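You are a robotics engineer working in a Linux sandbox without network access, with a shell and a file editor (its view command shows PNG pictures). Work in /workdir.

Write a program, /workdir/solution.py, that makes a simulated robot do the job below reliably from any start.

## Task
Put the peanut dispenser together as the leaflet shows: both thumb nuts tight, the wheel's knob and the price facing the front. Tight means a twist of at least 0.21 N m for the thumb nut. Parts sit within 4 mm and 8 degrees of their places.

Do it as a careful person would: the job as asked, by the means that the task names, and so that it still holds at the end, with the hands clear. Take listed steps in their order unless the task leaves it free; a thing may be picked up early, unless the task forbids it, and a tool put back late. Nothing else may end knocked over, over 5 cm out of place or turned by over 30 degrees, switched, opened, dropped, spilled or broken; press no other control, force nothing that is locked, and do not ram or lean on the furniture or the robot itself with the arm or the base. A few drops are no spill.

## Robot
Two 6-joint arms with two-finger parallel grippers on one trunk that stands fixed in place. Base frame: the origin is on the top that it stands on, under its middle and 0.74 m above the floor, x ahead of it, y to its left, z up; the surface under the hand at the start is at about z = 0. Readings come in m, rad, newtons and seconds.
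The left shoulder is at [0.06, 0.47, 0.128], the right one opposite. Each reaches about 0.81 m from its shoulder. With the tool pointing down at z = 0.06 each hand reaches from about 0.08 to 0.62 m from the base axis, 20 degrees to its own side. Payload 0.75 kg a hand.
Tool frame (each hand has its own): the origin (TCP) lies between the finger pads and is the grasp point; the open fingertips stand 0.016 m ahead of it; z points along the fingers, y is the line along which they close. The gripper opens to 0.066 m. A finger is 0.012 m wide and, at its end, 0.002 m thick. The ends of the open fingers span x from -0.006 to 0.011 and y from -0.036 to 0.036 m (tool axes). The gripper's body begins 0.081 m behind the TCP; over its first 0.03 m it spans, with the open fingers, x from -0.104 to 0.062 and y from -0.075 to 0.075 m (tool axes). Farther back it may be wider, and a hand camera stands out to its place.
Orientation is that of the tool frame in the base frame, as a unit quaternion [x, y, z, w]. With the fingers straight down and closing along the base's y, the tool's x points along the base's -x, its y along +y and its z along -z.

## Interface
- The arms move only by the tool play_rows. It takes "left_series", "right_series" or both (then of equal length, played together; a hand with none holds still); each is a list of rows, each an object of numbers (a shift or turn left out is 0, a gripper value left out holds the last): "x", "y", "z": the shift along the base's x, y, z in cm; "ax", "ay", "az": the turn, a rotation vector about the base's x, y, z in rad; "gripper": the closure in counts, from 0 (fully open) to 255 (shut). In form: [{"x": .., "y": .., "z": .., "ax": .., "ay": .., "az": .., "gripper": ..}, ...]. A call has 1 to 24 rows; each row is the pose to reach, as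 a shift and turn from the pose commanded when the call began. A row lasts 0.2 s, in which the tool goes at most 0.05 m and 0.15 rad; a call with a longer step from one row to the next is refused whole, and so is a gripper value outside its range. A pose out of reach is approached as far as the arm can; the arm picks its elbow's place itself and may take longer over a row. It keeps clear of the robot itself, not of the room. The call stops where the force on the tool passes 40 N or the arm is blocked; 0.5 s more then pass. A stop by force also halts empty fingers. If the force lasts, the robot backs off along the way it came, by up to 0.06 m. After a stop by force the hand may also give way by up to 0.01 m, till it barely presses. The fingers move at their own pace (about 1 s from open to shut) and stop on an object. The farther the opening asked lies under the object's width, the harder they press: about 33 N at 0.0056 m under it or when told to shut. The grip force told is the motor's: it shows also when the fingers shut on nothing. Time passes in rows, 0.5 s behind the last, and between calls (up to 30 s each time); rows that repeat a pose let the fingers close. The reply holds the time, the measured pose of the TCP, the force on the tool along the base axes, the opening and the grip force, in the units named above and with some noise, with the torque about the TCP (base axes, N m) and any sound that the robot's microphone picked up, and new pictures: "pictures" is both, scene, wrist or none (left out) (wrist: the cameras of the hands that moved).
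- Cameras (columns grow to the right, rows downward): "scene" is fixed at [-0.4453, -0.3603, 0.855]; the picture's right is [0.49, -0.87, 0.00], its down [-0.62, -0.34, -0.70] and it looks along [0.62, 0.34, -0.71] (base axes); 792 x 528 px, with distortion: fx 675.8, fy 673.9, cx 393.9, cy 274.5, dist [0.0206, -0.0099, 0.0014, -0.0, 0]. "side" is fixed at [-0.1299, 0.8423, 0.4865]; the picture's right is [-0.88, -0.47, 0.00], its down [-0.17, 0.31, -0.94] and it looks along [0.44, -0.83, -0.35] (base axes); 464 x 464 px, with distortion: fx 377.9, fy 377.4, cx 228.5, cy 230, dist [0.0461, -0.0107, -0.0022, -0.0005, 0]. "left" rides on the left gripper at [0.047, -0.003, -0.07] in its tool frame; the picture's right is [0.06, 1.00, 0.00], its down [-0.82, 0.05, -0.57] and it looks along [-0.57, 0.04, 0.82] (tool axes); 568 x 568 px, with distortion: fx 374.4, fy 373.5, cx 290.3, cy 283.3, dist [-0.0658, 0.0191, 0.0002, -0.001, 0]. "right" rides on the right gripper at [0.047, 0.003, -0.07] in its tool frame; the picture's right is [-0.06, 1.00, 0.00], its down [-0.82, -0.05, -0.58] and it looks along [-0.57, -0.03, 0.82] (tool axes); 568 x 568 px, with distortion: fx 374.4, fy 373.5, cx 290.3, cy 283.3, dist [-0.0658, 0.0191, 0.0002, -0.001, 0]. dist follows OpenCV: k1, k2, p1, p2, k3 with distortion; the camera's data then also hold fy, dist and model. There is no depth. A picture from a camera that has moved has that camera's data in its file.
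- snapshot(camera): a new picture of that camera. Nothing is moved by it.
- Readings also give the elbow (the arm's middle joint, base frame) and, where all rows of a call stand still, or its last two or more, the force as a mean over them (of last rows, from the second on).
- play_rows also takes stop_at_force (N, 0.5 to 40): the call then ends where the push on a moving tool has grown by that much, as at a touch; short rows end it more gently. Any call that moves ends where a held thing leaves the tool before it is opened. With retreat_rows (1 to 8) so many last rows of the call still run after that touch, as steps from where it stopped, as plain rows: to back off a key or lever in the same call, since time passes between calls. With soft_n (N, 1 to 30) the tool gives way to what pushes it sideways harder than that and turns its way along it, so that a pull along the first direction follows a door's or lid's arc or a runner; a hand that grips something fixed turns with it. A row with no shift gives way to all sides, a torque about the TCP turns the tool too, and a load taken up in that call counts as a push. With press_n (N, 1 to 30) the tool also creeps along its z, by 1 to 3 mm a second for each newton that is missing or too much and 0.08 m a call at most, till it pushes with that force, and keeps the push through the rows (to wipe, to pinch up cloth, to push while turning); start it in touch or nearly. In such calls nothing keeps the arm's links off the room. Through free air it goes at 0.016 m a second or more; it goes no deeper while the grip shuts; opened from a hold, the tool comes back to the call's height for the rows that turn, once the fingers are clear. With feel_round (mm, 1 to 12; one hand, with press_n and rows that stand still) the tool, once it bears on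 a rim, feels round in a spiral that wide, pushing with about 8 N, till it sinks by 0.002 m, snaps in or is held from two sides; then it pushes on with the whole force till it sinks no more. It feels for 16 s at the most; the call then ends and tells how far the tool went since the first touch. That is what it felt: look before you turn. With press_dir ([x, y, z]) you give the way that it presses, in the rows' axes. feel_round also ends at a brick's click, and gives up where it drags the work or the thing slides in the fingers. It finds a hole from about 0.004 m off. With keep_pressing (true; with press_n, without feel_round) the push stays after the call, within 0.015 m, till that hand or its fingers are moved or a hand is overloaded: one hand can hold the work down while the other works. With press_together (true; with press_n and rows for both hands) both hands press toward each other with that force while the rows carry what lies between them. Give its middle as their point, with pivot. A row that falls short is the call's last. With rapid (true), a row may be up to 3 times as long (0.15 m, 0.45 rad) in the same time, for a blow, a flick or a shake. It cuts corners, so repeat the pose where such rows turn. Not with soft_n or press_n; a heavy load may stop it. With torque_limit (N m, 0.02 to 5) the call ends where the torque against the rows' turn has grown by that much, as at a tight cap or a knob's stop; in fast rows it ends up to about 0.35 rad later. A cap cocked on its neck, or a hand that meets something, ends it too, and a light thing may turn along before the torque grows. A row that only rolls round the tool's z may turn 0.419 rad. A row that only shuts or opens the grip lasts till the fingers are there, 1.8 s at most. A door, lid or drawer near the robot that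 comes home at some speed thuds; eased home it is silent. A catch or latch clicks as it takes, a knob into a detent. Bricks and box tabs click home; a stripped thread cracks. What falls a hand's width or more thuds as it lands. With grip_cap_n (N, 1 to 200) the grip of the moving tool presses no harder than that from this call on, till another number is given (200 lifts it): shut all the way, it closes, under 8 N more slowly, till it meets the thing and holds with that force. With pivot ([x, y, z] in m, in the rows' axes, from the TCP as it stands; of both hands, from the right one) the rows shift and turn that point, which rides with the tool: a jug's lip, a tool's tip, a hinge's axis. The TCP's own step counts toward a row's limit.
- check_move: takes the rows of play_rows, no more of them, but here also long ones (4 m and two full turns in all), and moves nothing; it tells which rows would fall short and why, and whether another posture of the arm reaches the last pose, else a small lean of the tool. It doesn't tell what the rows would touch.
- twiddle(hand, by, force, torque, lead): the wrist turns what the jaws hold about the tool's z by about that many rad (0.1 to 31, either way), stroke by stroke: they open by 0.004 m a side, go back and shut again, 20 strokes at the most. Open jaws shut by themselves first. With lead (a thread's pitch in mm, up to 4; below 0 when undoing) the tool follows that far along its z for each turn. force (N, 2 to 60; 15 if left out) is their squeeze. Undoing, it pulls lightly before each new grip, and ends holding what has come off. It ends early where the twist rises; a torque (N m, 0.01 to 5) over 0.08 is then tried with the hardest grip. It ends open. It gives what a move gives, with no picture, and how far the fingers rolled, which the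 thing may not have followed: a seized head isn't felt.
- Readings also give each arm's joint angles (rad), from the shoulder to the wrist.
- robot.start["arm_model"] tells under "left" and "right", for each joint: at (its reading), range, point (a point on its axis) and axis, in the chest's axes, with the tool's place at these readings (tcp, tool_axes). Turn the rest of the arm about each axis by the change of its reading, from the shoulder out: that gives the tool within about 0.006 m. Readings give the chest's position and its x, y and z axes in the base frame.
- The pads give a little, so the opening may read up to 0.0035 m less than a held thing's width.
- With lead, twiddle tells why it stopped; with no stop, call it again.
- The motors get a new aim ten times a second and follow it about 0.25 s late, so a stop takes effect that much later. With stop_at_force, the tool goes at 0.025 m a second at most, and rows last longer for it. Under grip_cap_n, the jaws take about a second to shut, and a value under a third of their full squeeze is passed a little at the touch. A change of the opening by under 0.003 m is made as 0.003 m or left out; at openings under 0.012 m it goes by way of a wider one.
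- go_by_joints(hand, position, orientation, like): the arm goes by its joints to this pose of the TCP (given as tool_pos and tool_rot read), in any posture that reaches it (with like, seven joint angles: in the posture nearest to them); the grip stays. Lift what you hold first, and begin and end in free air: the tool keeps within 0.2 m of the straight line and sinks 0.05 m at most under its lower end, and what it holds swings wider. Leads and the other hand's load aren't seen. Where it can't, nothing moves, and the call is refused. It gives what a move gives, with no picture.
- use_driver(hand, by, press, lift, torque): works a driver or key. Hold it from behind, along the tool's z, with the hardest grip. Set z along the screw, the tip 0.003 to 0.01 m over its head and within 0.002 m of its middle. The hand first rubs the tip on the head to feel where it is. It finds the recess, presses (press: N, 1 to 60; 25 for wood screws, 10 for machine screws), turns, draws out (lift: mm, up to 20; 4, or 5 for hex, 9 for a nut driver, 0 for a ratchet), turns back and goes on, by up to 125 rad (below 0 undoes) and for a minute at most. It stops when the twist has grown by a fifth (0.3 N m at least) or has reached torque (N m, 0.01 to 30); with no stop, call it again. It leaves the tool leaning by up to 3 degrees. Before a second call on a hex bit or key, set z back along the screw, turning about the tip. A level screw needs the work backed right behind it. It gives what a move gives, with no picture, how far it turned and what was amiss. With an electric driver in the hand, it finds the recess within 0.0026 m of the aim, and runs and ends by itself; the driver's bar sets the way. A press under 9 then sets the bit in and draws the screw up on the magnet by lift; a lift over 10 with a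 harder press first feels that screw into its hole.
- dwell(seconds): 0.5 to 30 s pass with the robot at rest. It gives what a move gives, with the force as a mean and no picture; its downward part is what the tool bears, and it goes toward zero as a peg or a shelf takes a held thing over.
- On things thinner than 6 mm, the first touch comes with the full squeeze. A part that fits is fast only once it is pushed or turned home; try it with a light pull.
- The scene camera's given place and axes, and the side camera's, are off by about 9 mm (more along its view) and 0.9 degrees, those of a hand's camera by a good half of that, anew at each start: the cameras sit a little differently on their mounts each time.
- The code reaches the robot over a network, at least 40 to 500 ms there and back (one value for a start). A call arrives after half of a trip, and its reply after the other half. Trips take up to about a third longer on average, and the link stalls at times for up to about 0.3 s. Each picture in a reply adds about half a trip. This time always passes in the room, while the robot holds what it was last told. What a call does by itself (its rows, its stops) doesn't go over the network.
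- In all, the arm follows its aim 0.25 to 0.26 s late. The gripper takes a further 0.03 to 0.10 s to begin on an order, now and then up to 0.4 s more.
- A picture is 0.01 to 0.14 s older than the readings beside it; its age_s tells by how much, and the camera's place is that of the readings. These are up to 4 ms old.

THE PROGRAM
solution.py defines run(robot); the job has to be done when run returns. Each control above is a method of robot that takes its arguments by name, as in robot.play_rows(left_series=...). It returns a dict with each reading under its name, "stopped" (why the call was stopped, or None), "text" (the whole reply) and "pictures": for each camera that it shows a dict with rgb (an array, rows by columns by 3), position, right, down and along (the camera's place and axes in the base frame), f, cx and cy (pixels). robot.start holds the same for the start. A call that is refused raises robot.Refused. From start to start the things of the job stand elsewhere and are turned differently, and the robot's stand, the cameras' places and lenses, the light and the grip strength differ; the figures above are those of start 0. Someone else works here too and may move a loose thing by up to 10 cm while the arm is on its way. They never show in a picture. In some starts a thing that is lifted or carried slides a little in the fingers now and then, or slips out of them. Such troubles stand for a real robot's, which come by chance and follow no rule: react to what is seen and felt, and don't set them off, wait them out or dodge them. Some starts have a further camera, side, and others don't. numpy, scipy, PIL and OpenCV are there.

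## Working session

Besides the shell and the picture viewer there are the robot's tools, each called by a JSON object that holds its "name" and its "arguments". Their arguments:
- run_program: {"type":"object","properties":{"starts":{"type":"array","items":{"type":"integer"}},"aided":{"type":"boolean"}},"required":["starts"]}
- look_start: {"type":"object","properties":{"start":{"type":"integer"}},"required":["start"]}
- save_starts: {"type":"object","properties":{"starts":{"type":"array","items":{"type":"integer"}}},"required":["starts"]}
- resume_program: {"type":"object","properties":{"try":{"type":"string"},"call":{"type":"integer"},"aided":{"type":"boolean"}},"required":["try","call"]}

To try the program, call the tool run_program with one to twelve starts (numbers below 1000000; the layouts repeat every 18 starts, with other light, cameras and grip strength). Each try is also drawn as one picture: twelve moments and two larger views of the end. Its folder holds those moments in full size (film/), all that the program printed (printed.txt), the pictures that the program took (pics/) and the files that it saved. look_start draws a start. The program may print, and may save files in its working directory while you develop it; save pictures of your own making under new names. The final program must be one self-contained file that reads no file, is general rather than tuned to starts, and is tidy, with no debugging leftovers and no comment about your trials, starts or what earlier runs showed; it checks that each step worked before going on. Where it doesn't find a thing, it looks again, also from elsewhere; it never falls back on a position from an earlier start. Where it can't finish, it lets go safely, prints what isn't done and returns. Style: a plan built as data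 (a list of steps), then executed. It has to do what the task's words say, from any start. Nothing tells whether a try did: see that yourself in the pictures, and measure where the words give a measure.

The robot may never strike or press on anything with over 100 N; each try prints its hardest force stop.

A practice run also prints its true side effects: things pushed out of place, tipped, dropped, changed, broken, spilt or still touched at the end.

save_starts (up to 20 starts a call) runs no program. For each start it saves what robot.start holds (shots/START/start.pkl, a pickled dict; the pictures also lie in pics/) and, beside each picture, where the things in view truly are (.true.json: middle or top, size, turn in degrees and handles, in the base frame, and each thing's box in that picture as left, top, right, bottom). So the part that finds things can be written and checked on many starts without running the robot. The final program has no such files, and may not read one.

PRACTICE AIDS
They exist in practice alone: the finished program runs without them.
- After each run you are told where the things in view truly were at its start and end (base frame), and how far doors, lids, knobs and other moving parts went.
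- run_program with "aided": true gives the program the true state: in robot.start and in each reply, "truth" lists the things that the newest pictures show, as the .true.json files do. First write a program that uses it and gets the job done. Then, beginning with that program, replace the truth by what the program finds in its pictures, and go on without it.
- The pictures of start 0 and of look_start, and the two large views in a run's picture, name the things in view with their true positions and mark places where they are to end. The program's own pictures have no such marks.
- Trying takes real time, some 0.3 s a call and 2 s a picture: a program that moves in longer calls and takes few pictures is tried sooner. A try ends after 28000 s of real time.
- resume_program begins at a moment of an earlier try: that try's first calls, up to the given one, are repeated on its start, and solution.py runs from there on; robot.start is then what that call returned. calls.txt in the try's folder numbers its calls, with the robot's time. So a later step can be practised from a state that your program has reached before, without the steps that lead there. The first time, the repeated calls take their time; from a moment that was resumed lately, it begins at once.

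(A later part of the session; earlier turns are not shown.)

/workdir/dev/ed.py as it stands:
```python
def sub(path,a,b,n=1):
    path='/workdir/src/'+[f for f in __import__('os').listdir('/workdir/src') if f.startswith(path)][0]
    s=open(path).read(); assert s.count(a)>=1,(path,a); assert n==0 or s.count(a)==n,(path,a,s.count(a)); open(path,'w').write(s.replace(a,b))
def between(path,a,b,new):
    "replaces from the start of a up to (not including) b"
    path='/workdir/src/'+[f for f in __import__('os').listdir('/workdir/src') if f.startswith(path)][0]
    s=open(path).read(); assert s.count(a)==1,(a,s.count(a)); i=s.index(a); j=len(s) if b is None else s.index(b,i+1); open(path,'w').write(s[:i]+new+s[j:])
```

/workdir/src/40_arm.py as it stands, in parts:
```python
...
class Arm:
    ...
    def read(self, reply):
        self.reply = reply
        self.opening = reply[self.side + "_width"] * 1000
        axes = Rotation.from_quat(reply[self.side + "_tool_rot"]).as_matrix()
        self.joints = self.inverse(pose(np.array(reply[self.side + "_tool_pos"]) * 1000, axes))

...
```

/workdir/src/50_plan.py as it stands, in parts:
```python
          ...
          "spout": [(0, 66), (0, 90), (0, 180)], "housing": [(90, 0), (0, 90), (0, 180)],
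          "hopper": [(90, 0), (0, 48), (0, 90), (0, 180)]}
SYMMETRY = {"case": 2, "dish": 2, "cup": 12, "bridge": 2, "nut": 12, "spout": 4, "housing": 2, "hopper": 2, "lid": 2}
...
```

```bash
cd /workdir && cat src/65_finder* src/70_cal* src/30_vision*
```

```text
# ---------------------------------------------------------------- finding things

# How each kind shows from above: as patches of colour, each a box in the thing's own frame.
PATCHES = {
    "foot": [("green", box((-100, 100), (-70, 70), (0, 14)))],
    "board": [("brown", box((-100, 100), (-62, 62), (0, 6)))],
    "bridge": [("black", box((-85, 85), (-17, 17), (0, 8)))],
    "plate": [("yellow", box((-30, 30), (-4, 4), (0, 36)))],
    "case": [("brown", box((-100, 100), (-24, 24), (0, 131)))],
    "leaflet": [("not wood", box((-210, 210), (-92, 92), (0, 10))), ("dark", box((75, 175), (-85, -57), (0, 45)))],
    "lid": [("red or dark", box((-61, 61), (-29, 29), (7, 11)))],
    "housing": [("red or dark", box((-28, 28), (-28, 28), (0, 48)))],
    "dish": [("pale", box((-50, 50), (-29, 29), (0, 18)))],
    "spout": [("pale", box((-28, 28), (-28, 28), (10, 42)))],
    "hopper": [("not wood", box((-60, 60), (-28, 28), (40, 90)))],
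    "wheel": [("not wood", box((-17, 17), (-48, 24), (10, 24))), ("black", box((-13, 13), (-50, -37), (10, 24)))],
    "cup": [("not wood", box((-20, 20), (-20, 20), (0, 40)))],
    "nut": [("yellow", box((-13, 13), (-13, 13), (0, 15)))],
}
LOOKALIKE_TURN = {"foot": 180, "board": 180, "housing": 90}
CELL = 4
GRID = np.stack(np.meshgrid(np.arange(-100, 800, CELL), np.arange(-700, 700, CELL), [0.0]), -1)[:, :, 0]


def colours(picture):
    """Masks of the colours that things have, judged against the wood of the table."""
    red, light, blue = np.log(cv2.GaussianBlur(picture.rgb, (0, 0), 1) + np.float32(4)).transpose(2, 0, 1)
    red, blue = red - light, blue - light
    wood = (abs(red - blue - 0.5) < 0.27) & (light > 4.5) & (picture.blocked == 0)
    red, blue, light = (value - np.median(value[wood]) if wood.any() else value for value in (red, blue, light))
    yellow = blue + 0.9 * red < -0.22
    wood = (blue - red < 0.12) & (light > -0.6) & ~yellow
    return {"wood": wood, "not wood": ~wood, "yellow": yellow, "dark": light < -0.7,
            "green": (red < -0.27) & (light < -0.3),
            "brown": (light < -0.5) & (red > -0.2) | (red - blue > 0.3),
            "black": (light < -0.7) & (abs(red + 0.1) < 0.17),
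            "red or dark": (red > 0.55) | (light < -0.8) & (red > -0.2),
            "pale": (blue - red > 0.12) & (red > -0.27) & (light > -1)}


def chart(colour, height, pictures, known):
    """A map from above of where the pictures show the colour at this height: 1 if all do, 0 if none does."""
    hits, seen = 0.027, 0.05
    for picture in pictures:
        to_camera, covered = inv(picture.frame), picture.blocked.copy()
        for thing in known:
            for solid in thing.shape.solids:
                picture.cover(covered, apply(to_camera @ thing.frame, solid))
        local = apply(to_camera, GRID + (0, 0, height))
        pixels = picture.project(local).astype(np.float32)
        weight = cv2.remap(1 - covered, pixels, None, cv2.INTER_NEAREST) * (400 / norm(local, axis=2)) ** 2
        picture.masks = picture.masks or colours(picture)
        hits = hits + weight * cv2.remap(picture.masks[colour].view(np.uint8), pixels, None, cv2.INTER_NEAREST)
        seen = seen + weight
    return ((hits / seen) ** 2).astype(np.float32)


def pattern(corners):
    """A filter that answers to a patch with these corners and a clear rim round it."""
    half = int(abs(corners[:, :2]).max() / CELL) + 5
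    patch = np.zeros((2 * half + 1, 2 * half + 1), np.uint8)
    cv2.fillConvexPoly(patch, cv2.convexHull(((corners[:, :2] / CELL + half) * 16).astype(np.int32)), 1, shift=4)
    rim = cv2.dilate(patch, np.ones((7, 7), np.uint8)) - patch
    return (patch / patch.sum() - rim / rim.sum()).astype(np.float32)


def candidates(kind, rest, pictures, known, count=4):
    """Places on the table where the kind's patches match best, when it lies in the pose `rest`."""
    period = 2 * np.pi / SYMMETRY.get(kind, 1) if lean(rest) < 0.1 else 2 * np.pi
    angles = np.arange(0, period, min(0.2, 18 / norm(SHAPES[kind].high - SHAPES[kind].low)))
    scores = 0
    for colour, corners in PATCHES[kind]:
        seen = chart(colour, apply(rest, corners)[:, 2].max() - 1, pictures, known)
        scores += np.array([cv2.filter2D(seen, -1, pattern(apply(flat(yaw=angle) @ rest, corners)))
                            for angle in angles]) / len(PATCHES[kind])
    wood = cv2.erode((chart("wood", 0, pictures, []) > 0.6).view(np.uint8), np.ones((5, 5), np.uint8))
    table = cv2.fillConvexPoly(np.zeros_like(wood), cv2.convexHull(cv2.findNonZero(wood)), 1) if wood.any() else 0
    best = scores.max(0) * np.where(table, 1, 0.7)
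    for _ in range(count):
        row, column = np.unravel_index(best.argmax(), best.shape)
        yield float(best[row, column]), flat(*GRID[row, column], angles[scores[:, row, column].argmax()])
        best[norm(GRID - GRID[row, column], axis=2) < 35] = -1


def sight(picture, shape, frame, doubt, known=()):
    """Fits a shape near a pose in the base frame; the result is in the base frame too."""
    camera = picture.frame
    screens = [(thing.shape, inv(camera) @ thing.frame) for thing in known if norm((thing.frame - frame)[:2, 3]) < 350]
    found = fit(picture, shape, inv(camera) @ frame, doubt, screens)
    found.frame = camera @ found.frame
    return found


def sight_widely(picture, shape, frame, doubts, known=(), enough=0.88):
    """Fits within the first doubt; a fit within a later, wider one counts only if it is clearly better.

    A wide fit is made twice, since the ends of a long thing only show once its sides are found.
    """
    best = sight(picture, shape, frame, doubts[0], known)
    for doubt in doubts[1:]:
        guess = frame
        for _ in range(2):
            if best.score < enough:
                seen = sight(picture, shape, sight(picture, shape, guess, doubt, known).frame, doubts[0], known)
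                guess, best = seen.frame, seen if seen.score > best.score + 0.07 else best
    return best


def best_views(pictures, shape, frame):
    """The pictures that show most of the shape at this pose, best first."""
    def worth(picture):
        local = apply(inv(picture.frame) @ frame, shape.cloud)
        return picture.shows(picture.project(local)).mean() ** 2 * 400 / norm(local.mean(0))
    return sorted((picture for picture in pictures if worth(picture) > 0.15), key=worth, reverse=True)


def search(kind, pictures, known, rest=pose(), shift=(4, 4, 1.5), degrees=(0.5, 0.5, 5)):
    """The best place for a thing of this kind, with how well its colour and its edges speak for it."""
    shape, doubt, top, place = SHAPES[kind], spread(shift, degrees, inv(rest)), 0, None
    for match, guess in candidates(kind, rest, pictures, known):
        views = best_views(pictures, shape, guess @ rest)[:3]
        for angle in {0, LOOKALIKE_TURN.get(kind, 0)} if views and match > max(0.15, top - 0.35) else ():
            fits = [sight(view, shape, guess @ flat(yaw=angle * DEG) @ rest, doubt, known) for view in views]
            middle = min(fits, key=lambda f: sum(norm((f.frame - g.frame)[:3, 3]) for g in fits) - f.score)
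            frame = level(middle.frame @ inv(rest)) @ rest
            discord = np.mean([norm(apply(f.frame - frame, shape.middle)) for f in fits])
            score = (match + 2 * np.mean([f.score for f in fits])) / 3 - np.clip(0.03 * (discord - 2), 0, 0.08)
            dbg("   candidate", kind, lean(rest) / DEG, match, guess[:2, 3], [round(f.score, 2) for f in fits], discord, score)  #dev
            if score > top:
                top, place = score, frame
    return top, place


# ---------------------------------------------------------------- calibration

class Calibration:
    """Learns the errors of both arms, and the place of the foot, from all the looks at the foot."""

    def __init__(self, arms, foot):
        self.arms, self.foot, self.views = arms, foot, []
        self.sigma = np.r_[CALIBRATION_SIGMA, CALIBRATION_SIGMA, 60, 60, 0.3]
        self.first = np.r_[arms[0].errors, arms[1].errors, foot.frame[:2, 3], heading(foot.frame)]
        self.state = np.zeros(len(self.sigma))
        self.doubt = np.eye(len(self.sigma))

    def unpack(self, state):
        values = self.first + state * self.sigma
        return dict(zip(self.arms, values[:-3].reshape(2, -1))), flat(values[-3], values[-2], 0, values[-1])

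    def expect(self, picture, state):
        """The foot's pose in the picture's camera frame."""
        errors, foot = self.unpack(state)
        return inv(picture.arm.tool(picture.joints, errors[picture.arm]) @ picture.arm.mount) @ foot

    def slopes(self, picture):
        back = inv(self.expect(picture, self.state))
        units = np.eye(len(self.state)) * 0.01
        return np.array([untwist(back @ self.expect(picture, self.state + unit)) for unit in units]).T / 0.01

    def add(self, picture, guess=None):
        """Fits the foot in the picture and learns from it. Tells whether it was seen well."""
        slopes = self.slopes(picture)
        if guess is None:
            guess, doubt = self.expect(picture, self.state), slopes @ self.doubt @ slopes.T * 2 + spread(1, 0.3)
        else:
            doubt = spread(4, 1.5)
        found = fit(picture, self.foot.shape, guess, doubt)
        dbg("foot view", picture.arm.side, found.score, found.count, mmdeg(inv(guess) @ found.frame))  #dev
        if found.score < 0.5 or found.count < 300:
            return False
        self.views.append((picture, found.frame, np.linalg.inv(found.doubt + spread(0.3, 0.12)), slopes))
        for _ in range(4):
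            certainty, drive = np.eye(len(self.state)), -self.state
            for view, seen, weight, slopes in self.views:
                miss = untwist(inv(self.expect(view, self.state)) @ seen)
                weight = weight / np.sqrt(1 + miss @ weight @ miss / 20)
                certainty, drive = certainty + slopes.T @ weight @ slopes, drive + slopes.T @ weight @ miss
            self.doubt = np.linalg.inv(certainty)
            self.state = self.state + self.doubt @ drive
        errors, self.foot.frame = self.unpack(self.state)
        for arm in self.arms:
            arm.errors = errors[arm]
        return True


# ---------------------------------------------------------------- pictures and edge fitting

class Picture:
    """A picture of a hand camera, with its lens and the joint angles that it was taken at."""

    def __init__(self, data, arm):
        self.rgb, self.arm, self.joints = data["rgb"], arm, arm.joints
        self.call = data.get("call")  #dev
        self.focal, self.centre = np.array([data["f"], data["fy"]]), np.array([data["cx"], data["cy"]])
        self.dist = np.array(data["dist"], float)
        axes = Rotation.from_matrix(np.c_[data["right"], data["down"], data["along"]]).as_matrix()
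        self.stated = pose(np.array(data["position"]) * 1000, axes)
        self.tone = np.sqrt(self.rgb.astype(np.float32) + 10) * 16
        self.size = np.array(self.rgb.shape[1::-1])
        self.blocked = np.zeros(self.rgb.shape[:2], np.uint8)
        self.masks = None

    @property
    def frame(self):
        """The camera's pose in the base frame, by the arm's present calibration."""
        return self.arm.tool(self.joints) @ self.arm.mount

    @cached_property
    def yellowness(self):
        red, green, blue = np.log(self.rgb + np.float32(8)).transpose(2, 0, 1)
        return np.clip((np.minimum(red, green + 0.2) - blue - 0.55) / 0.3, 0, 1)

    def project(self, points):
        """Pixels of points that are given in the camera's frame."""
        xy = points[..., :2] / np.maximum(points[..., 2:], 1)
        r2, k = np.minimum((xy * xy).sum(-1, keepdims=True), 2.0), self.dist
        bent = xy * (1 + k[0] * r2 + k[1] * r2 * r2) + 2 * k[[2, 3]] * xy[..., :1] * xy[..., 1:]
        return (bent + k[[3, 2]] * (r2 + 2 * xy * xy)) * self.focal + self.centre

    def rays(self, pixels):
        """Directions in the camera's frame in which the pixels look."""
        lens = np.array([[self.focal[0], 0, self.centre[0]], [0, self.focal[1], self.centre[1]], [0, 0, 1]])
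        xy = cv2.undistortPoints(np.array(pixels, float).reshape(-1, 1, 2), lens, self.dist).reshape(-1, 2)
        return np.c_[xy, np.ones(len(xy))]

    def cover(self, mask, corners, margin=4):
        """Marks in the mask what a convex body, given in the camera's frame, covers."""
        def in_view(points):
            return norm(points[:, :2], axis=1) < 1.4 * points[:, 2]

        if not in_view(corners).all():
            a, b = np.triu_indices(len(corners), 1)
            corners = np.concatenate([corners[a] + (corners[b] - corners[a]) * s for s in np.linspace(0, 1, 25)])
            corners = corners[in_view(corners)]
        if len(corners):
            hull = cv2.convexHull(self.project(corners).round().astype(np.int32))
            cv2.fillConvexPoly(mask, hull, 1)
            cv2.polylines(mask, [hull], True, 1, 2 * margin + 1)

    def shows(self, pixels):
        index = np.clip(pixels, 0, self.size - 1).astype(int)
        within = ((pixels > 3) & (pixels < self.size - 4)).all(-1)
        return within & (self.blocked[index[..., 1], index[..., 0]] == 0)

    def steps(self, pixels, normals, reach, count, yellow):
        """Along each normal, the offsets and the strengths of the strongest steps in colour."""
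        def sample(image, along=0, across=0):
            shifted = spots + (along * normals + across * normals[:, ::-1] * (1, -1))[:, None]
            return cv2.remap(image, shifted.astype(np.float32), None, cv2.INTER_LINEAR, borderMode=cv2.BORDER_REPLICATE)

        offsets = np.arange(-reach - 1.5, reach + 1.6, 0.5)
        spots = pixels[:, None] + offsets[:, None] * normals[:, None]
        tones = sum(sample(self.tone, across=k) for k in range(-2, 3)) / 5
        slope = norm(tones[:, 4:] - tones[:, :-4] + tones[:, 3:-1] - tones[:, 1:-3], axis=2) / 3
        before, here, after = slope[:, :-2], slope[:, 1:-1], slope[:, 2:]
        strength = ((here >= before) & (here > after) & self.shows(spots[:, 3:-3])) * here ** 2 / (here ** 2 + 25)
        if yellow:
            strength *= abs(sample(self.yellowness, 3) - sample(self.yellowness, -3))[:, 3:-3]
        exact = offsets[3:-3] + 0.25 * (before - after) / np.minimum(before - 2 * here + after, -1e-6)
        best = np.argsort(-strength, axis=1)[:, :count]
        return np.take_along_axis(exact, best, 1), np.take_along_axis(strength, best, 1)


class Group:
    """Shapes at fixed poses to each other, fitted as one."""

    yellow = False

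    def __init__(self, members):
        self.members = members

    def edges(self, eye):
        found = []
        for shape, frame in self.members:
            points, tangents = shape.edges(apply(inv(frame), eye))
            points, tangents = apply(frame, points), tangents @ frame[:3, :3].T
            others = [member for member in self.members if member[1] is not frame]
            seen = ~hidden(points, eye, others, -0.8)
            found.append(np.c_[points, tangents][seen])
        found = np.concatenate(found)
        return found[:, :3], found[:, 3:]


def hidden(points, eye, screens, margin):
    result = np.zeros(len(points), bool)
    for shape, frame in screens:
        result |= shape.hides(apply(inv(frame), points), apply(inv(frame), eye), margin)
    return result


def outline(picture, shape, frame, screens=(), most=900):
    """A shape's visible edge points with their pixels and normals; poses are in the camera's frame."""
    points, tangents = shape.edges(inv(frame)[:3, 3])
    placed = apply(frame, points)
    pixels = picture.project(placed)
    ways = picture.project(placed + tangents @ frame[:3, :3].T) - pixels
    lengths = norm(ways, axis=1)
    index = np.flatnonzero(picture.shows(pixels) & (placed[:, 2] > 15) & (lengths * placed[:, 2] > 0.3 * picture.focal[0]))
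    index = index[~hidden(placed[index], np.zeros(3), screens, 0.8)]
    index = index[::1 + len(index) // most]
    return points[index], pixels[index], ways[index, ::-1] * (-1, 1) / lengths[index, None]


@dataclass
class Fit:
    frame: np.ndarray
    doubt: np.ndarray
    score: float = 0.0
    count: int = 0


def fit(picture, shape, guess, doubt, screens=()):
    """Moves a shape from a guessed pose in the camera's frame till its edges lie on the picture's.

    Many starts are drawn from the guess's covariance `doubt`, and the best one is polished. The
    score is the share of the visible edge points that meet a clear step in colour.
    """
    frame, prior = guess, np.linalg.inv(doubt)
    for width, starts, most in ((1.0, 64, 260), (0.1, 32, 320), (0.0, 1, 900)):
        points, pixels, normals = outline(picture, shape, frame, screens, most)
        if len(points) < 12:
            return Fit(guess, doubt)
        placed = apply(frame, points)
        pull = np.c_[normals, -(normals * placed[:, :2]).sum(1) / placed[:, 2]] * picture.focal[0] / placed[:, 2:]
        pull = pull @ frame[:3, :3]
        slopes = np.c_[pull, np.cross(points, pull)]
        squares = (slopes[:, :, None] * slopes[:, None]).reshape(-1, 36)
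        scatter = np.sqrt(((slopes @ doubt) * slopes).sum(1).mean() * width)
        reach = int(np.clip(2.5 * scatter, 4, 50))
        offsets, strengths = picture.steps(pixels, normals, reach, 6 if width else 3, shape.yellow)
        moves = RANDOM.multivariate_normal(np.zeros(6), doubt * width, starts, check_valid="ignore")
        moves[0] = 0
        moved = untwist(inv(guess) @ frame)
        for blur in np.geomspace(max(1.2, 0.4 * scatter), 0.8, 10):
            misses = offsets - (moves @ slopes.T)[..., None]
            votes = strengths * np.exp(-0.5 * (misses / blur) ** 2)
            total = votes.sum(2)
            weights = total / (total + 0.15) * min(1, 150 / len(points)) / blur ** 2
            certainty = (weights @ squares).reshape(-1, 6, 6) + prior
            drive = (weights * (votes * misses).sum(2) / (total + 1e-9)) @ slopes - (moves + moved) @ prior
            moves = moves + np.linalg.solve(certainty, drive[..., None])[..., 0]
        scores = votes.max(2).mean(1)
        best = np.argmax(scores - 0.004 * (((moves + moved) @ prior) * (moves + moved)).sum(1))
        frame = frame @ twist(moves[best])
    return Fit(frame, np.linalg.inv(certainty[best]), float(scores[best]), len(points))


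def fit_fingers(picture, guess, opening):
    """Finds the tool frame in a hand camera's frame from the dark outline of the open fingers."""
    fingers = Fingers(opening)
    points, pixels, normals = outline(picture, fingers, guess)
    cores = picture.project(apply(guess, np.sign(points[:, 1:2]) * (0, opening / 2 + 8, 0) + (5, 0, -10)))
    inward = normals * np.sign(((cores - pixels) * normals).sum(1))[:, None]
    dark = (cv2.GaussianBlur(picture.rgb.max(2), (0, 0), 1) < 75).astype(np.float32)
    shifts = box(np.arange(-18, 18.1, 1.5), np.arange(-18, 18.1, 1.5), np.arange(-18, 18.1, 2))
    spots = picture.project(apply(guess, points[::2]) + shifts[:, None])
    contrast = sum(np.sign(k) * cv2.remap(dark, (spots + k * inward[::2]).astype(np.float32), None, cv2.INTER_LINEAR)
                   for k in (-9, -4, 4, 9))
    guess = pose(shifts[contrast.mean(1).argmax()]) @ guess
    return fit(picture, fingers, guess, spread(2, 0.5))
```

```bash
cd /workdir && cat src/40_arm* src/10_geo*
```

```text
# ---------------------------------------------------------------- the arms

UPPER_ARM, ELBOW_BEND, FOREARM, HAND = np.hypot(300, 60), np.arctan2(60, 300), 300.0, 199.7
REACH = UPPER_ARM + FOREARM - 9
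LOWEST = np.array([-2.9, -1.5, 0.45, -1.5, 0.3, -2.98])
HIGHEST = np.array([2.9, 1.17, 2.85, 1.5, 2.13, 2.98])
DOWN = pose(axes=np.diag([-1.0, 1, -1]))
OPEN = 66.0
PINCH = np.array([2.5, 0, 10])
PARKED = np.array([0, -0.5, 1.75, 0, 1.8, 0])
SHOULDER, ROLL = np.eye(6)[[1, 5]]
DROOP = np.array([0, 0.0027, 0.0023, 0.011, 0.004, 0])
FRICTION, FRICTION_BY_LOAD = np.array([0.0023, 0.0005, 0.006, 0.0025, 0.0035, 0.004]), 0.002 * SHOULDER
TIPS, FINGERS = 16, 24
CALIBRATION_SIGMA = np.r_[np.full(6, 1.7 * DEG), np.array([0.1, 0.2, 0.6, 0.6]) * DEG, [0.8] * 3, [0.4 * DEG] * 3]


def hand_spheres(opening):
    """Spheres (x, y, z, radius) in the tool frame that cover the hand: its TIPS, the rest of its FINGERS, its body."""
    finger = [(0, 1.5, 14, 2), (6, 1.5, 14, 2), (-1, 3, 8, 3.5), (7, 3, 8, 3.5), (-3, 5.5, 0, 5.5), (8, 5.5, 0, 5.5),
              (-5, 8.5, -12, 8), (11, 8.5, -12, 8), (-9, 13, -30, 12), (14, 13, -30, 12),
              (-13, 18, -53, 16), (18, 18, -53, 16)]
    spheres = [(x, s * (y + opening / 2), z, r) for x, y, z, r in finger for s in BOTH]
    spheres += [(x, y, -96, 18) for x in (-13, 13) for y in range(-66, 67, 22)]
    spheres += [(50, 0, -78, 18), (-55, 0, -130, 25)] + [(-82, y, -128, 29) for y in (-8, 8)]
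    return np.array(spheres + [(0, 0, z, 40) for z in (-125, -160, -200)], float)


class Arm:
    """One arm: its kinematics, its errors as learnt from pictures, and its moves.

    Joint angles are those of the motors. `tool` and `joints_for` go between them and the true pose,
    by the `errors` of the joints and by a `trim` that holds only where the hand is at work.
    """

    def __init__(self, robot, side):
        self.robot, self.side = robot, side
        start = robot.start
        self.shoulder = (np.array(start["arm_model"][side]["point"][1]) + start["chest position"]) * 1000
        self.errors, self.trim = np.zeros(len(CALIBRATION_SIGMA)), pose()
        self.read(start)
        self.aim, self.anchored = self.joints.copy(), False
        self.drag = np.zeros((2, 6))
        self.stated_mount = inv(self.forward(self.joints)) @ Picture(start["pictures"][side], self).stated
        self.mount = None
        self.load = self.hold = self.grasped = None

    def read(self, reply):
        self.reply = reply
        self.opening = reply[self.side + "_width"] * 1000
        axes = Rotation.from_quat(reply[self.side + "_tool_rot"]).as_matrix()
        self.joints = self.inverse(pose(np.array(reply[self.side + "_tool_pos"]) * 1000, axes))

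    @property
    def parked(self):
        return abs(self.joints - PARKED).max() < 0.08

    # Kinematics

    def links(self, q):
        """Poses of the upper arm, the forearm at the elbow, the wrist and the tool."""
        upper = pose(self.shoulder, rot((0, 0, q[0])) @ rot((0, q[1], 0)))
        fore = upper @ pose((60, 0, 300), rot((0, q[2], 0)))
        wrist = fore @ pose((0, 0, FOREARM), rot((0, 0, q[3])) @ rot((0, q[4], 0)))
        return upper, fore, wrist, wrist @ flat(z=HAND, yaw=q[5])

    def forward(self, q):
        return self.links(q)[3]

    def inverse(self, frame):
        wrist = frame[:3, 3] - frame[:3, 2] * HAND - self.shoulder
        span = np.clip(norm(wrist), 50, UPPER_ARM + FOREARM - 0.01)
        waist, slope = np.arctan2(wrist[1], wrist[0]), np.arctan2(norm(wrist[:2]), wrist[2])
        upper = slope - np.arccos((UPPER_ARM ** 2 + span ** 2 - FOREARM ** 2) / (2 * UPPER_ARM * span)) - ELBOW_BEND
        fore = slope + np.arccos((FOREARM ** 2 + span ** 2 - UPPER_ARM ** 2) / (2 * FOREARM * span))
        rest = (rot((0, 0, waist)) @ rot((0, fore, 0))).T @ frame[:3, :3]
        return np.array([waist, upper, fore - upper, np.arctan2(rest[1, 2], rest[0, 2]), lean(rest),
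                         np.arctan2(rest[2, 1], -rest[2, 0])])

    @staticmethod
    def burden(q):
        """The torques of gravity on the joints, in N m."""
        pitch = q[1] + q[2]
        elbow = 3.4 * np.sin(pitch)
        forearm_roll = -0.63 * np.sin(pitch) * np.sin(q[4]) * np.sin(q[3])
        wrist = 0.63 * (np.sin(pitch) * np.cos(q[4]) * np.cos(q[3]) + np.cos(pitch) * np.sin(q[4]))
        return np.array([0, 6.2 * np.sin(q[1] + ELBOW_BEND) + elbow, elbow, forearm_roll, wrist, 0])

    def bend(self, q, errors):
        """How far the joints truly stand from their motors: a zero offset, and sag under gravity."""
        return errors[:6] + np.r_[0, errors[6:10], 0] * self.burden(q)

    def taut(self, q, ways=np.zeros(6)):
        """The aim that holds the motors at these angles, each on the point of moving in its way (-1, 0 or 1)."""
        burden = self.burden(q)
        friction = FRICTION + FRICTION_BY_LOAD * burden + np.where(ways > 0, *self.drag)
        return q - DROOP * burden + ways * friction

    def tool(self, q=None, errors=None):
        q = self.joints if q is None else q
        errors = self.errors if errors is None else errors
        return self.trim @ self.forward(q + self.bend(q, errors)) @ twist(errors[10:])

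    def joints_for(self, frame):
        q = self.inverse(inv(self.trim) @ frame @ inv(twist(self.errors[10:])))
        return q - self.bend(q, self.errors)

    def ease(self, frame):
        """How far the pose lies within the arm's limits, in rad; below zero it is out of reach."""
        if norm(frame[:3, 3] - frame[:3, 2] * HAND - self.shoulder) > REACH:
            return -1.0
        q = self.joints_for(frame)
        return min((q - LOWEST).min(), (HIGHEST - q).min())

    def spheres(self, frame, opening):
        """Spheres in the base frame that cover the hand and the forearm at this pose."""
        hand = hand_spheres(min(opening, OPEN))
        hand[:, :3] = apply(frame, hand[:, :3])
        fore = self.links(self.inverse(frame))[1]
        return np.r_[hand, np.c_[apply(fore, box([0], [0], range(0, 300, 45))), np.full(7, 42)]]

    # Moves

    def play(self, aims, pace=1.0, rest=0, closure=None, **options):
        """Commands the joint angles in turn; `pace` is the share of the top speed."""
        path = [self.aim]
        for aim in aims:
            frames = [self.forward(q) for q in np.linspace(path[-1], aim, 7)]
            steps = [untwist(inv(a) @ b) for a, b in zip(frames, frames[1:])]
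            count = int(6 * max(max(norm(step[:3]) / 44, norm(step[3:]) / 0.13) for step in steps) / pace) + 1
            path += list(np.linspace(path[-1], aim, count + 1)[1:])
        path = path[1:] + [path[-1]] * rest
        while path:
            batch, path = path[:24], path[24:]
            start, rows = self.forward(self.aim), []
            for end in map(self.forward, batch):
                values = np.r_[(end - start)[:3, 3] / 10, rotvec(end @ inv(start))]
                rows.append(dict(zip(("x", "y", "z", "ax", "ay", "az"), values.tolist())))
                if closure is not None:
                    rows[-1]["gripper"] = closure
            before = self.joints  #dev
            self.read(self.robot.play_rows(**{self.side + "_series": rows}, **options))
            record(self, before, batch)  #dev
            self.aim = batch[-1].copy()
            if self.reply["stopped"] or "out of reach" in self.reply["text"]:
                self.aim, self.anchored = self.joints.copy(), False
                notes = [line for line in self.reply["text"].splitlines() if "out of reach" in line]
                raise Stop(f"the {self.side} arm stopped: {self.reply['stopped'] or notes[0]}")

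    def anchor(self, q):
        """Commands a pose near the present one outright, since rows only count from the last command."""
        frame = self.forward(q)
        self.read(self.robot.go_by_joints(hand=self.side, position=(frame[:3, 3] / 1000).tolist(),
                                          orientation=Rotation.from_matrix(frame[:3, :3]).as_quat().tolist(),
                                          like=self.reply[self.side + "_joint angles"]))
        dbg("anchor", (q - self.joints) * 1000, self.reply["text"].splitlines()[0])  #dev
        self.aim, self.anchored = q.copy(), True

    def sweep(self, q):
        """A long move to the joint angles. Where the arm is held up on the way, it goes back a little."""
        start, self.drag = self.joints, np.zeros((2, 6))
        self.play([self.taut(q, np.sign(q - start) * (abs(q - start) > 0.02))], 0.5 if self.load else 0.8, rest=3)
        if not self.anchored:
            self.anchor(self.taut(q))
        short = norm((self.tool() - self.tool(q))[:3, 3])
        dbg("      sweep", short, (self.joints - q) * 1000)  #dev
        if short > 22:
            self.play([self.taut(self.joints + (start - self.joints) * 0.3)], 0.4, rest=1)
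            raise Trouble(f"something holds up the {self.side} arm")

    def relax(self):
        """Takes the push out of all joints."""
        self.play([self.taut(self.joints)], rest=1)

    def grip(self, opening):
        opening = min(opening, OPEN)
        if abs(opening - self.opening) > 1:
            self.play([self.aim], rest=3, closure=int(255 * (1 - opening / OPEN)))

    def holds(self, width):
        """Whether the shut fingers stand as they would on something of this width."""
        return max(0.7, width - 5) < self.opening < width + 2.5

    def nudge(self, steps, learn=True):
        """Moves each joint by its step, making up for its friction; those without a step are left alone.

        With `learn`, how far a joint then stays behind its aim is added to its `drag` in that way.
        """
        start, ways = self.joints, np.sign(steps)
        taut = np.where(ways, self.taut(start, ways), self.aim)
        self.play([taut, taut + ways * np.maximum(abs(steps), 0.0012)], 0.4, rest=1)
        if learn:
            behind = (self.aim - self.taut(self.joints, ways)) * ways
            stuck = (self.joints - start) * ways < 0.0005
            self.drag = np.clip(self.drag + np.array([ways > 0, ways < 0]) * behind * np.where(stuck, 1, 0.4), -0.008, 0.015)

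    def steps_to(self, goal, point, tolerance, span=30, tilt=0.016):
        """The joint steps that take `point` of the tool to where the goal has it, less those too small to matter.

        The wrist sticks and jumps, so it is left alone within `tilt`, and the other joints make up for it.
        A turn about the vertical counts by how far it moves something `span` away.
        """
        def miss(q):
            frame = self.tool(q)
            return np.r_[apply(goal, point) - apply(frame, point), span * rotvec(goal @ inv(frame))[2]]

        wanted, free = self.joints_for(goal), [0, 1, 2, 5]
        wanted[3:5] = np.where(abs(wanted - self.joints)[3:5] > tilt, wanted[3:5], self.joints[3:5])
        levers = np.array([miss(wanted) - miss(wanted + 1e-4 * unit) for unit in np.eye(6)[free]]).T / 1e-4
        wanted[free] += np.linalg.solve(levers, miss(wanted))
        steps = wanted - self.joints
        sideways = norm(levers - np.outer(levers[:, 1], levers[2] / levers[2, 1]), axis=0)
        self.residue = sideways * steps[free]  #dev
        steps[[0, 2, 5]] *= (sideways * abs(steps[free]) > tolerance)[[0, 2, 3]]
        return steps

    def height(self, point):
        return apply(self.tool(), point)[2]

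    def radius(self, point):
        """How far the point sinks for each rad of the shoulder."""
        return norm((apply(self.tool(), point) - self.shoulder)[:2])

    def glide(self, goal, point=np.zeros(3)):
        self.nudge(self.steps_to(goal, point, 0.5))

    def poise(self, goal, point, tolerance, lift, span=30, tries=30):
        """Comes to rest where a swing of the shoulder alone, by `lift` downward, will reach the goal.

        One joint alone moves the hand truly, whereas several together make it wander by a millimetre.
        """
        for _ in range(tries):
            steps = self.steps_to(goal, point, tolerance, span)
            steps[1] -= lift / self.radius(point)
            above = self.height(point) - apply(goal, point)[2] - lift
            dbg("      poise", self.residue, above, steps * 1000, (self.drag[:, :3] * 1000).ravel().round())  #dev
            if abs(above) < 2 and abs(steps[1]) * self.radius(point) < 2.5:
                steps[1] = 0
            if not steps.any():
                return True
            self.nudge(steps)
        return False

    def lower(self, goal, point, way=UP, swing=False, stride=3.5, leeway=np.inf):
        """Brings `point` to the goal against the direction `way`, pushing only lightly. Tells how much is left.

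        With `swing` the shoulder alone does it, and gives up if the point strays by more than `leeway`.
        The wrist is left alone on the last stretch.
        """
        def rest():
            return apply(self.tool(), point) - apply(goal, point)

        left, stalls, extra = rest() @ way, 0, 0
        while left > 0.5 and stalls < 5 and extra < 3:
            if swing:
                steps = SHOULDER * min(left, stride) / self.radius(point)
            else:
                steps = self.steps_to(pose(way * max(0, left - stride)) @ goal, point, 0.4, 30, 0.025 if left > 12 else 1)
            if way is UP:
                steps[1] = max(0, steps[1]) + extra * 0.003
            self.nudge(steps, learn=way is not UP)
            before, left = left, rest() @ way
            extra = extra + 1 if before - left < 0.3 * min(before, stride) else 0
            stalls += extra > 0
            dbg("      lower", left, -rest()[:2], steps * 1000, self.reply[self.side + "_contact_force"])  #dev
            if norm(rest()[:2]) > leeway:
                break
        return left

    def look(self):
        """A new picture of the hand's camera. The first ones also tell where the camera sits on the hand."""
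        for _ in range(4):
            picture = Picture(self.robot.snapshot(camera=self.side)["pictures"][self.side], self)
            if self.mount is None:
                found = fit_fingers(picture, inv(self.stated_mount), self.opening)
                self.mount = inv(found.frame) if found.score > 0.75 else None
            if self.mount is not None:
                for body in Fingers(self.opening).bodies():
                    picture.cover(picture.blocked, apply(inv(self.mount), body))
                return picture
        raise Trouble(f"the {self.side} camera does not show the fingers clearly")


"""Assembles the peanut dispenser with two soft arms and their hand cameras.

Every part is known as a small solid model whose edges are fitted to the pictures. Looks at the
dispenser's foot calibrate the arms; looks at the part in the fingers guide each insertion.
Lengths are in mm and angles in rad. A pose is a 4 x 4 matrix, and a twist is a small shift
followed by a rotation vector, both in the pose's own axes.
"""
from collections import Counter
from dataclasses import dataclass
from functools import cached_property, lru_cache
from itertools import chain, islice, product

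import cv2
import numpy as np
from scipy.spatial import ConvexHull
from scipy.spatial.transform import Rotation

DEG = np.pi / 180
UP = np.array([0, 0, 1.0])
RANDOM = np.random.default_rng(0)
norm = np.linalg.norm


class Trouble(Exception):
    """Something did not work out; the text says what."""


class Stop(Trouble):
    """A move was cut short."""


class Astray(Trouble):
    """The dispenser does not show where it was last seen."""


# ---------------------------------------------------------------- poses

def rot(vector):
    return cv2.Rodrigues(np.asarray(vector, float))[0]


def rotvec(matrix):
    return Rotation.from_matrix(matrix[:3, :3]).as_rotvec()


def pose(place=(0, 0, 0), axes=None):
    result = np.eye(4)
    result[:3, 3] = place
    if axes is not None:
        result[:3, :3] = axes
    return result


def turn(x=0, y=0, z=0):
    return pose(axes=rot((x, y, z)))


def flat(x=0, y=0, z=0, yaw=0):
    return pose((x, y, z), rot((0, 0, yaw)))


def inv(frame):
    return pose(-frame[:3, :3].T @ frame[:3, 3], frame[:3, :3].T)


def apply(frame, points):
    return np.asarray(points) @ frame[:3, :3].T + frame[:3, 3]


def twist(vector):
    return pose(vector[:3], rot(vector[3:]))


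def untwist(frame):
    return np.r_[frame[:3, 3], rotvec(frame)]


def raised(frame, height):
    return pose((0, 0, height)) @ frame


def heading(frame):
    return np.arctan2(frame[1, 0], frame[0, 0])


def lean(frame):
    return np.arccos(np.clip(frame[2, 2], -1, 1))


def level(frame):
    """The pose without its height and its lean."""
    return flat(*frame[:2, 3], 0, heading(frame))


def wrap(angle, period=2 * np.pi):
    return (angle + period / 2) % period - period / 2


def blend(start, end, share):
    axes = rot(rotvec(end @ inv(start)) * share) @ start[:3, :3]
    return pose(start[:3, 3] + (end[:3, 3] - start[:3, 3]) * share, axes)


def spread(shift, degrees, about=np.eye(4)):
    """Covariance of a twist whose shifts and turns are independent in the frame `about`."""
    sigma = np.r_[np.broadcast_to(shift, 3), np.broadcast_to(degrees, 3) * DEG]
    carry = np.zeros((6, 6))
    carry[:3, :3] = carry[3:, 3:] = about[:3, :3]
    carry[:3, 3:] = np.cross(about[:3, 3], about[:3, :3].T).T
    return carry @ np.diag(sigma ** 2) @ carry.T
```

```bash
cd /workdir && python - <<'E'
exec(open('dev/ed.py').read())
sub('50','"hopper": [(90, 0), (0, 48), (0, 90), (0, 180)]','"hopper": [(90, 0), (0, 54), (0, 90), (0, 180)]')
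E
cat dev/t3.py dev/lib.py dev/common.py dev/wrap.py dev/w_main.py dev/rs.py; nproc
```

```text
exec(open('/workdir/dev/lib.py').read())
log,notes=load_run('runs/012_start2')
class R: Refused=KeyError
robot=R(); robot.start=log[0][3]
def dbg(*a): pass
for n in (map(int,sys.argv[1:]) if len(sys.argv)>1 else range(18)):
    t0=time.time(); job=Job(robot); L=layout(n); L.setdefault('foot',flat(280,-80,0,-np.pi/2))
    for k,f in L.items():
        t=Thing(k.split()[0],f); job.bench.things.append(t)
        if t.kind in HOLDS: job.loose.append(t)
        if k=='foot': job.foot=job.built['foot']=t
    out=[]
    for step in PLAN:
        def take(thing,g,w): job.lose(thing); g.arm.load=Thing(thing.kind,inv(w.grip)); out.append('%s:%s%d'%(step.name[:2] if step.kind=='nut' else thing.kind[:3],g.arm.side[0],g.tilt))
        def set_down(arm,f): t=Thing(arm.load.kind,f); arm.load=None; job.bench.things.append(t); job.loose.append(t); out[-1]+='>'
        job.take=take; job.rehearse=lambda *a:None; job.set_down=set_down; job.seek=lambda k:(_ for _ in ()).throw(Trouble('unseen'))
        try:
            arm=job.fetch(step)[0]; out[-1]+='/%.2f'%arm.joints_for(raised(job.seat(step)@inv(arm.load.frame),step.gates[-1][0]))[2]; arm.load=None
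        except Trouble as e: out.append('!!'+step.name+str(e)[:6])
        t=Thing(step.kind,job.seat(step)); job.bench.things.append(t); job.built[step.name]=t
    print(n,'%.0fs'%(time.time()-t0),' '.join(out),flush=True)
"""dev: load src/*.py as one module namespace"""
import glob,os,sys,pickle,time
os.environ['OMP_NUM_THREADS']='1'; os.environ['OPENBLAS_NUM_THREADS']='1'
for f in sorted(glob.glob('/workdir/src/*.py')):
    exec(compile(open(f).read(),f,'exec'))
np.set_printoptions(precision=2,suppress=True,linewidth=170)
exec(open('/workdir/dev/common.py').read())
sys.path.insert(0,'/workdir/dev')
from mont import mont
def dbg(*a): print(*[('%.2f'%x if isinstance(x,float) else x) for x in a])
def mmdeg(T): return untwist(T)/[1,1,1,DEG,DEG,DEG]
KIND={'catch dish':'dish','measuring cup':'cup','dispenser bridge':'bridge','price plate':'plate','dispenser spout':'spout','wheel housing':'housing','paddle wheel':'wheel','clear hopper':'hopper','hopper lid':'lid','thumb nut':'nut','peanut case':'case','drying board':'board','dispenser leaflet':'leaflet','dispenser foot':'foot'}
def truth_frames(truth):
    out={}
    for t in truth:
        k=KIND.get(t['name'])
        if k is None: continue
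        c=np.array(t['centre'])*1000; f=flat(c[0],c[1],t['foot_top_z'][0]*1000,t['yaw']*DEG)
        if k=='wheel': f=f@flat(0,8.5,0)
        if k=='nut': k='nut 2' if 'nut 1' in out else 'nut 1'
        out[k]=f
    return out
def draw(picture,items,scale=2,rotate=True,text=None):
    im=cv2.resize(np.ascontiguousarray(picture.rgb[...,::-1]),None,fx=scale,fy=scale,interpolation=cv2.INTER_CUBIC)
    cols=[(0,255,0),(255,0,255),(255,255,0),(0,128,255)]
    for i,it in enumerate(items):
        p,px,n=outline(picture,it[0],it[1],it[2] if len(it)>2 else (),500)
        for u in px: cv2.circle(im,tuple((((u+.5)*scale-.5)*8).round().astype(int).tolist()),5,cols[i%4],-1,cv2.LINE_AA,3)
    if rotate: im=cv2.rotate(im,cv2.ROTATE_180)
    if text: cv2.putText(im,text,(5,22),0,.7,(0,255,255),2)
    return im
def layout(n):
    import json,glob
    th={}
    for f in sorted(glob.glob(f'/workdir/shots/{n%18}/pics/*.true.json')):
        for t in json.load(open(f))['things']: th[(t['name'],tuple(t['centre']))]=t
    return truth_frames(list(th.values()))
def load_run(d):
    """-> log with rgb restored, notes"""
    import glob,os
    log,notes=pickle.load(open(d+'/log.pkl','rb'))
    files={c:sorted(glob.glob(d+'/pics/*_%s.png'%c),key=lambda f:int(os.path.basename(f).split('_')[0])) for c in('left','right','scene','side')}
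    for n,name,kw,rep in log[::-1]:
        for cam,v in rep['pictures'].items():
            if files[cam]: v['rgb']=np.ascontiguousarray(cv2.imread(files[cam].pop())[...,::-1]); v['call']=n
    return log,notes
def replay(d):
    """-> arms, pictures (uncalibrated), truth frames"""
    log,notes=load_run(d)
    class R: pass
    robot=R(); robot.start=log[0][3]; arms=[Arm(robot,s) for s in('left','right')]; pics=[]
    for n,name,kw,rep in log[1:]:
        if name=='snapshot':
            robot.snapshot=lambda camera:rep; a=arms[kw['camera']=='right']; p=a.look()
            if p: pics.append(p)
        elif 'left_width' in rep:
            for a in arms:
                if a.side+'_series' in kw or kw.get('hand')==a.side: a.read(rep)
    n=int(d.rstrip('/').split('start')[-1]); TR=layout(n); TR.setdefault('foot',flat(280,-80,0,-np.pi/2))
    return arms,pics,TR
def picture_data(d,log,n):
    """the picture of call n, read from the run's folder"""
    import glob,os
    cam=next(iter([l for l in log if l[0]==n][0][3]['pictures']))
    calls=[l[0] for l in log if cam in l[3]['pictures']]
    files=sorted(glob.glob(d+'/pics/*_%s.png'%cam),key=lambda f:int(os.path.basename(f).split('_')[0]))
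    v=dict([l for l in log if l[0]==n][0][3]['pictures'][cam]); v['call']=n
    v['rgb']=np.ascontiguousarray(cv2.imread(files[len(files)-len(calls)+calls.index(n)])[...,::-1]); return v
import pickle,time
np.set_printoptions(precision=2,suppress=True,linewidth=170)
class Proxy:
    """logs every call"""
    def __init__(s,r): s.r=r; s.start=r.start; s.n=0; s.log=[(0,'start',{},s.strip(r.start))]; s.notes=[]; s.moves=[]; s.t0=time.time(); s.t=0; s.truth=r.start.get('truth'); s.ck=0
    def strip(s,rep):
        rep=dict(rep); rep['pictures']={k:{a:b for a,b in v.items() if a!='rgb'} for k,v in (rep.get('pictures') or {}).items()}; return rep
    def __getattr__(s,name):
        f=getattr(s.r,name)
        if not callable(f) or isinstance(f,type): return f
        def g(**kw):
            rep=f(**kw); s.n+=1; s.log.append((s.n,name,kw,s.strip(rep))); s.t=rep.get('time_s',s.t)
            for v in (rep.get('pictures') or {}).values(): v['call']=s.n
            if rep.get('truth'): s.truth=rep['truth']
            return rep
        return g
    def save(s): pickle.dump((s.log,s.notes),open('log.pkl','wb')); pickle.dump(s.moves,open('moves.pkl','wb'))
PROXY=None
def dbg(*a):
    line='[%d %.0fs] '%(PROXY.n,PROXY.t)+' '.join(('%.2f'%x if isinstance(x,float) else str(x)) for x in a)
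    open('dbg.txt','a').write(line+'\n')
def mmdeg(T): return untwist(T)/[1,1,1,DEG,DEG,DEG]
def note(tag,picture,items,*info):
    dbg(tag,*[i[0] for i in items[:1]],*info)
    PROXY.notes.append((tag,picture.call,picture.arm.side,None,[(k,inv(picture.frame)@f) for k,f in items],[round(x,2) for x in info if isinstance(x,float)]))
def checkpoint(job):
    r=PROXY; k=r.ck; r.ck+=1
    arms=[{kk:v for kk,v in a.__dict__.items() if kk not in('hold','robot','load')} for a in job.arms]
    for a in arms: a['reply']={kk:v for kk,v in a['reply'].items() if kk!='pictures'}
    st=dict(arms=arms,things=[(t.kind,t.frame) for t in job.bench.things],loose=[job.bench.things.index(t) for t in job.loose],built={n:job.bench.things.index(t) for n,t in job.built.items()},done=job.done,last_seen=job.last_seen)
    pickle.dump(st,open('ck%d.pkl'%k,'wb'))
    dbg('CHECKPOINT',k,job.pending[0].name if job.pending else 'end','call',r.n,'real %.0fs'%(time.time()-r.t0),'cpu %.0fs'%time.process_time()); r.save()
def restore(robot,path):
    st=pickle.load(open(path,'rb'))
    global Arm
    real=Arm; Arm=lambda robot,side: object.__new__(real)
    init=Bench.__init__; Bench.__init__=lambda s,arms: s.__dict__.update(arms=arms,ceiling=0)
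    job=Job(robot); Arm=real; Bench.__init__=init
    for a,d in zip(job.arms,st['arms']): a.trim=pose(); a.hold=a.load=None; a.__dict__.update(d); a.robot=robot; a.drag=np.zeros((2,6)) if np.shape(getattr(a,'drag',0))!=(2,6) else a.drag
    job.bench.things=[Thing(*t) for t in st['things']]; job.loose=[job.bench.things[i] for i in st['loose']]; job.built={n:job.bench.things[i] for n,i in st['built'].items()}; job.foot=job.built['foot']
    job.done=st.get('done',set(job.built)-{'foot'}); job.last_seen=st.get('last_seen',{})
    return job
def record(arm,before,batch): PROXY.moves.append((PROXY.n,arm.side,before,arm.aim.copy(),np.array(batch),arm.joints,arm.load.kind if arm.load else None,arm.reply[arm.side+'_contact_force']))
RESUME=None
real_run=run
def run(robot):
    global PROXY, Job
    robot=PROXY=Proxy(robot)
    try:
        if RESUME:
            job=restore(robot,RESUME); job.survey=lambda:None; Job=lambda robot:job
        real_run(robot)
        dbg('END','real %.0fs'%(time.time()-robot.t0),'cpu %.0fs'%time.process_time())
    except Exception as e:
        import traceback; dbg(traceback.format_exc()); print('CRASHED',repr(e))
    finally: robot.save()
# state(run, checkpoint, call) -> job with arms at that call
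exec(open('/workdir/dev/lib.py').read())
exec(open('/workdir/dev/wrap.py').read().replace('def dbg','def _dbg').replace('def note','def _note'))
def note(*a): pass
def state(d,k,call,pics=False):
    log,notes=load_run(d) if pics else pickle.load(open(d+'/log.pkl','rb'))
    class R:
        Refused=KeyError
    robot=R(); robot.start=log[0][3]
    job=restore(robot,d+'/ck%d.pkl'%k)
    rep=[l for l in log if l[0]<=call and 'left_width' in l[3]][-1][3]
    for a in job.arms: a.read(rep); a.aim=a.joints.copy()
    return job,log,notes
2
```

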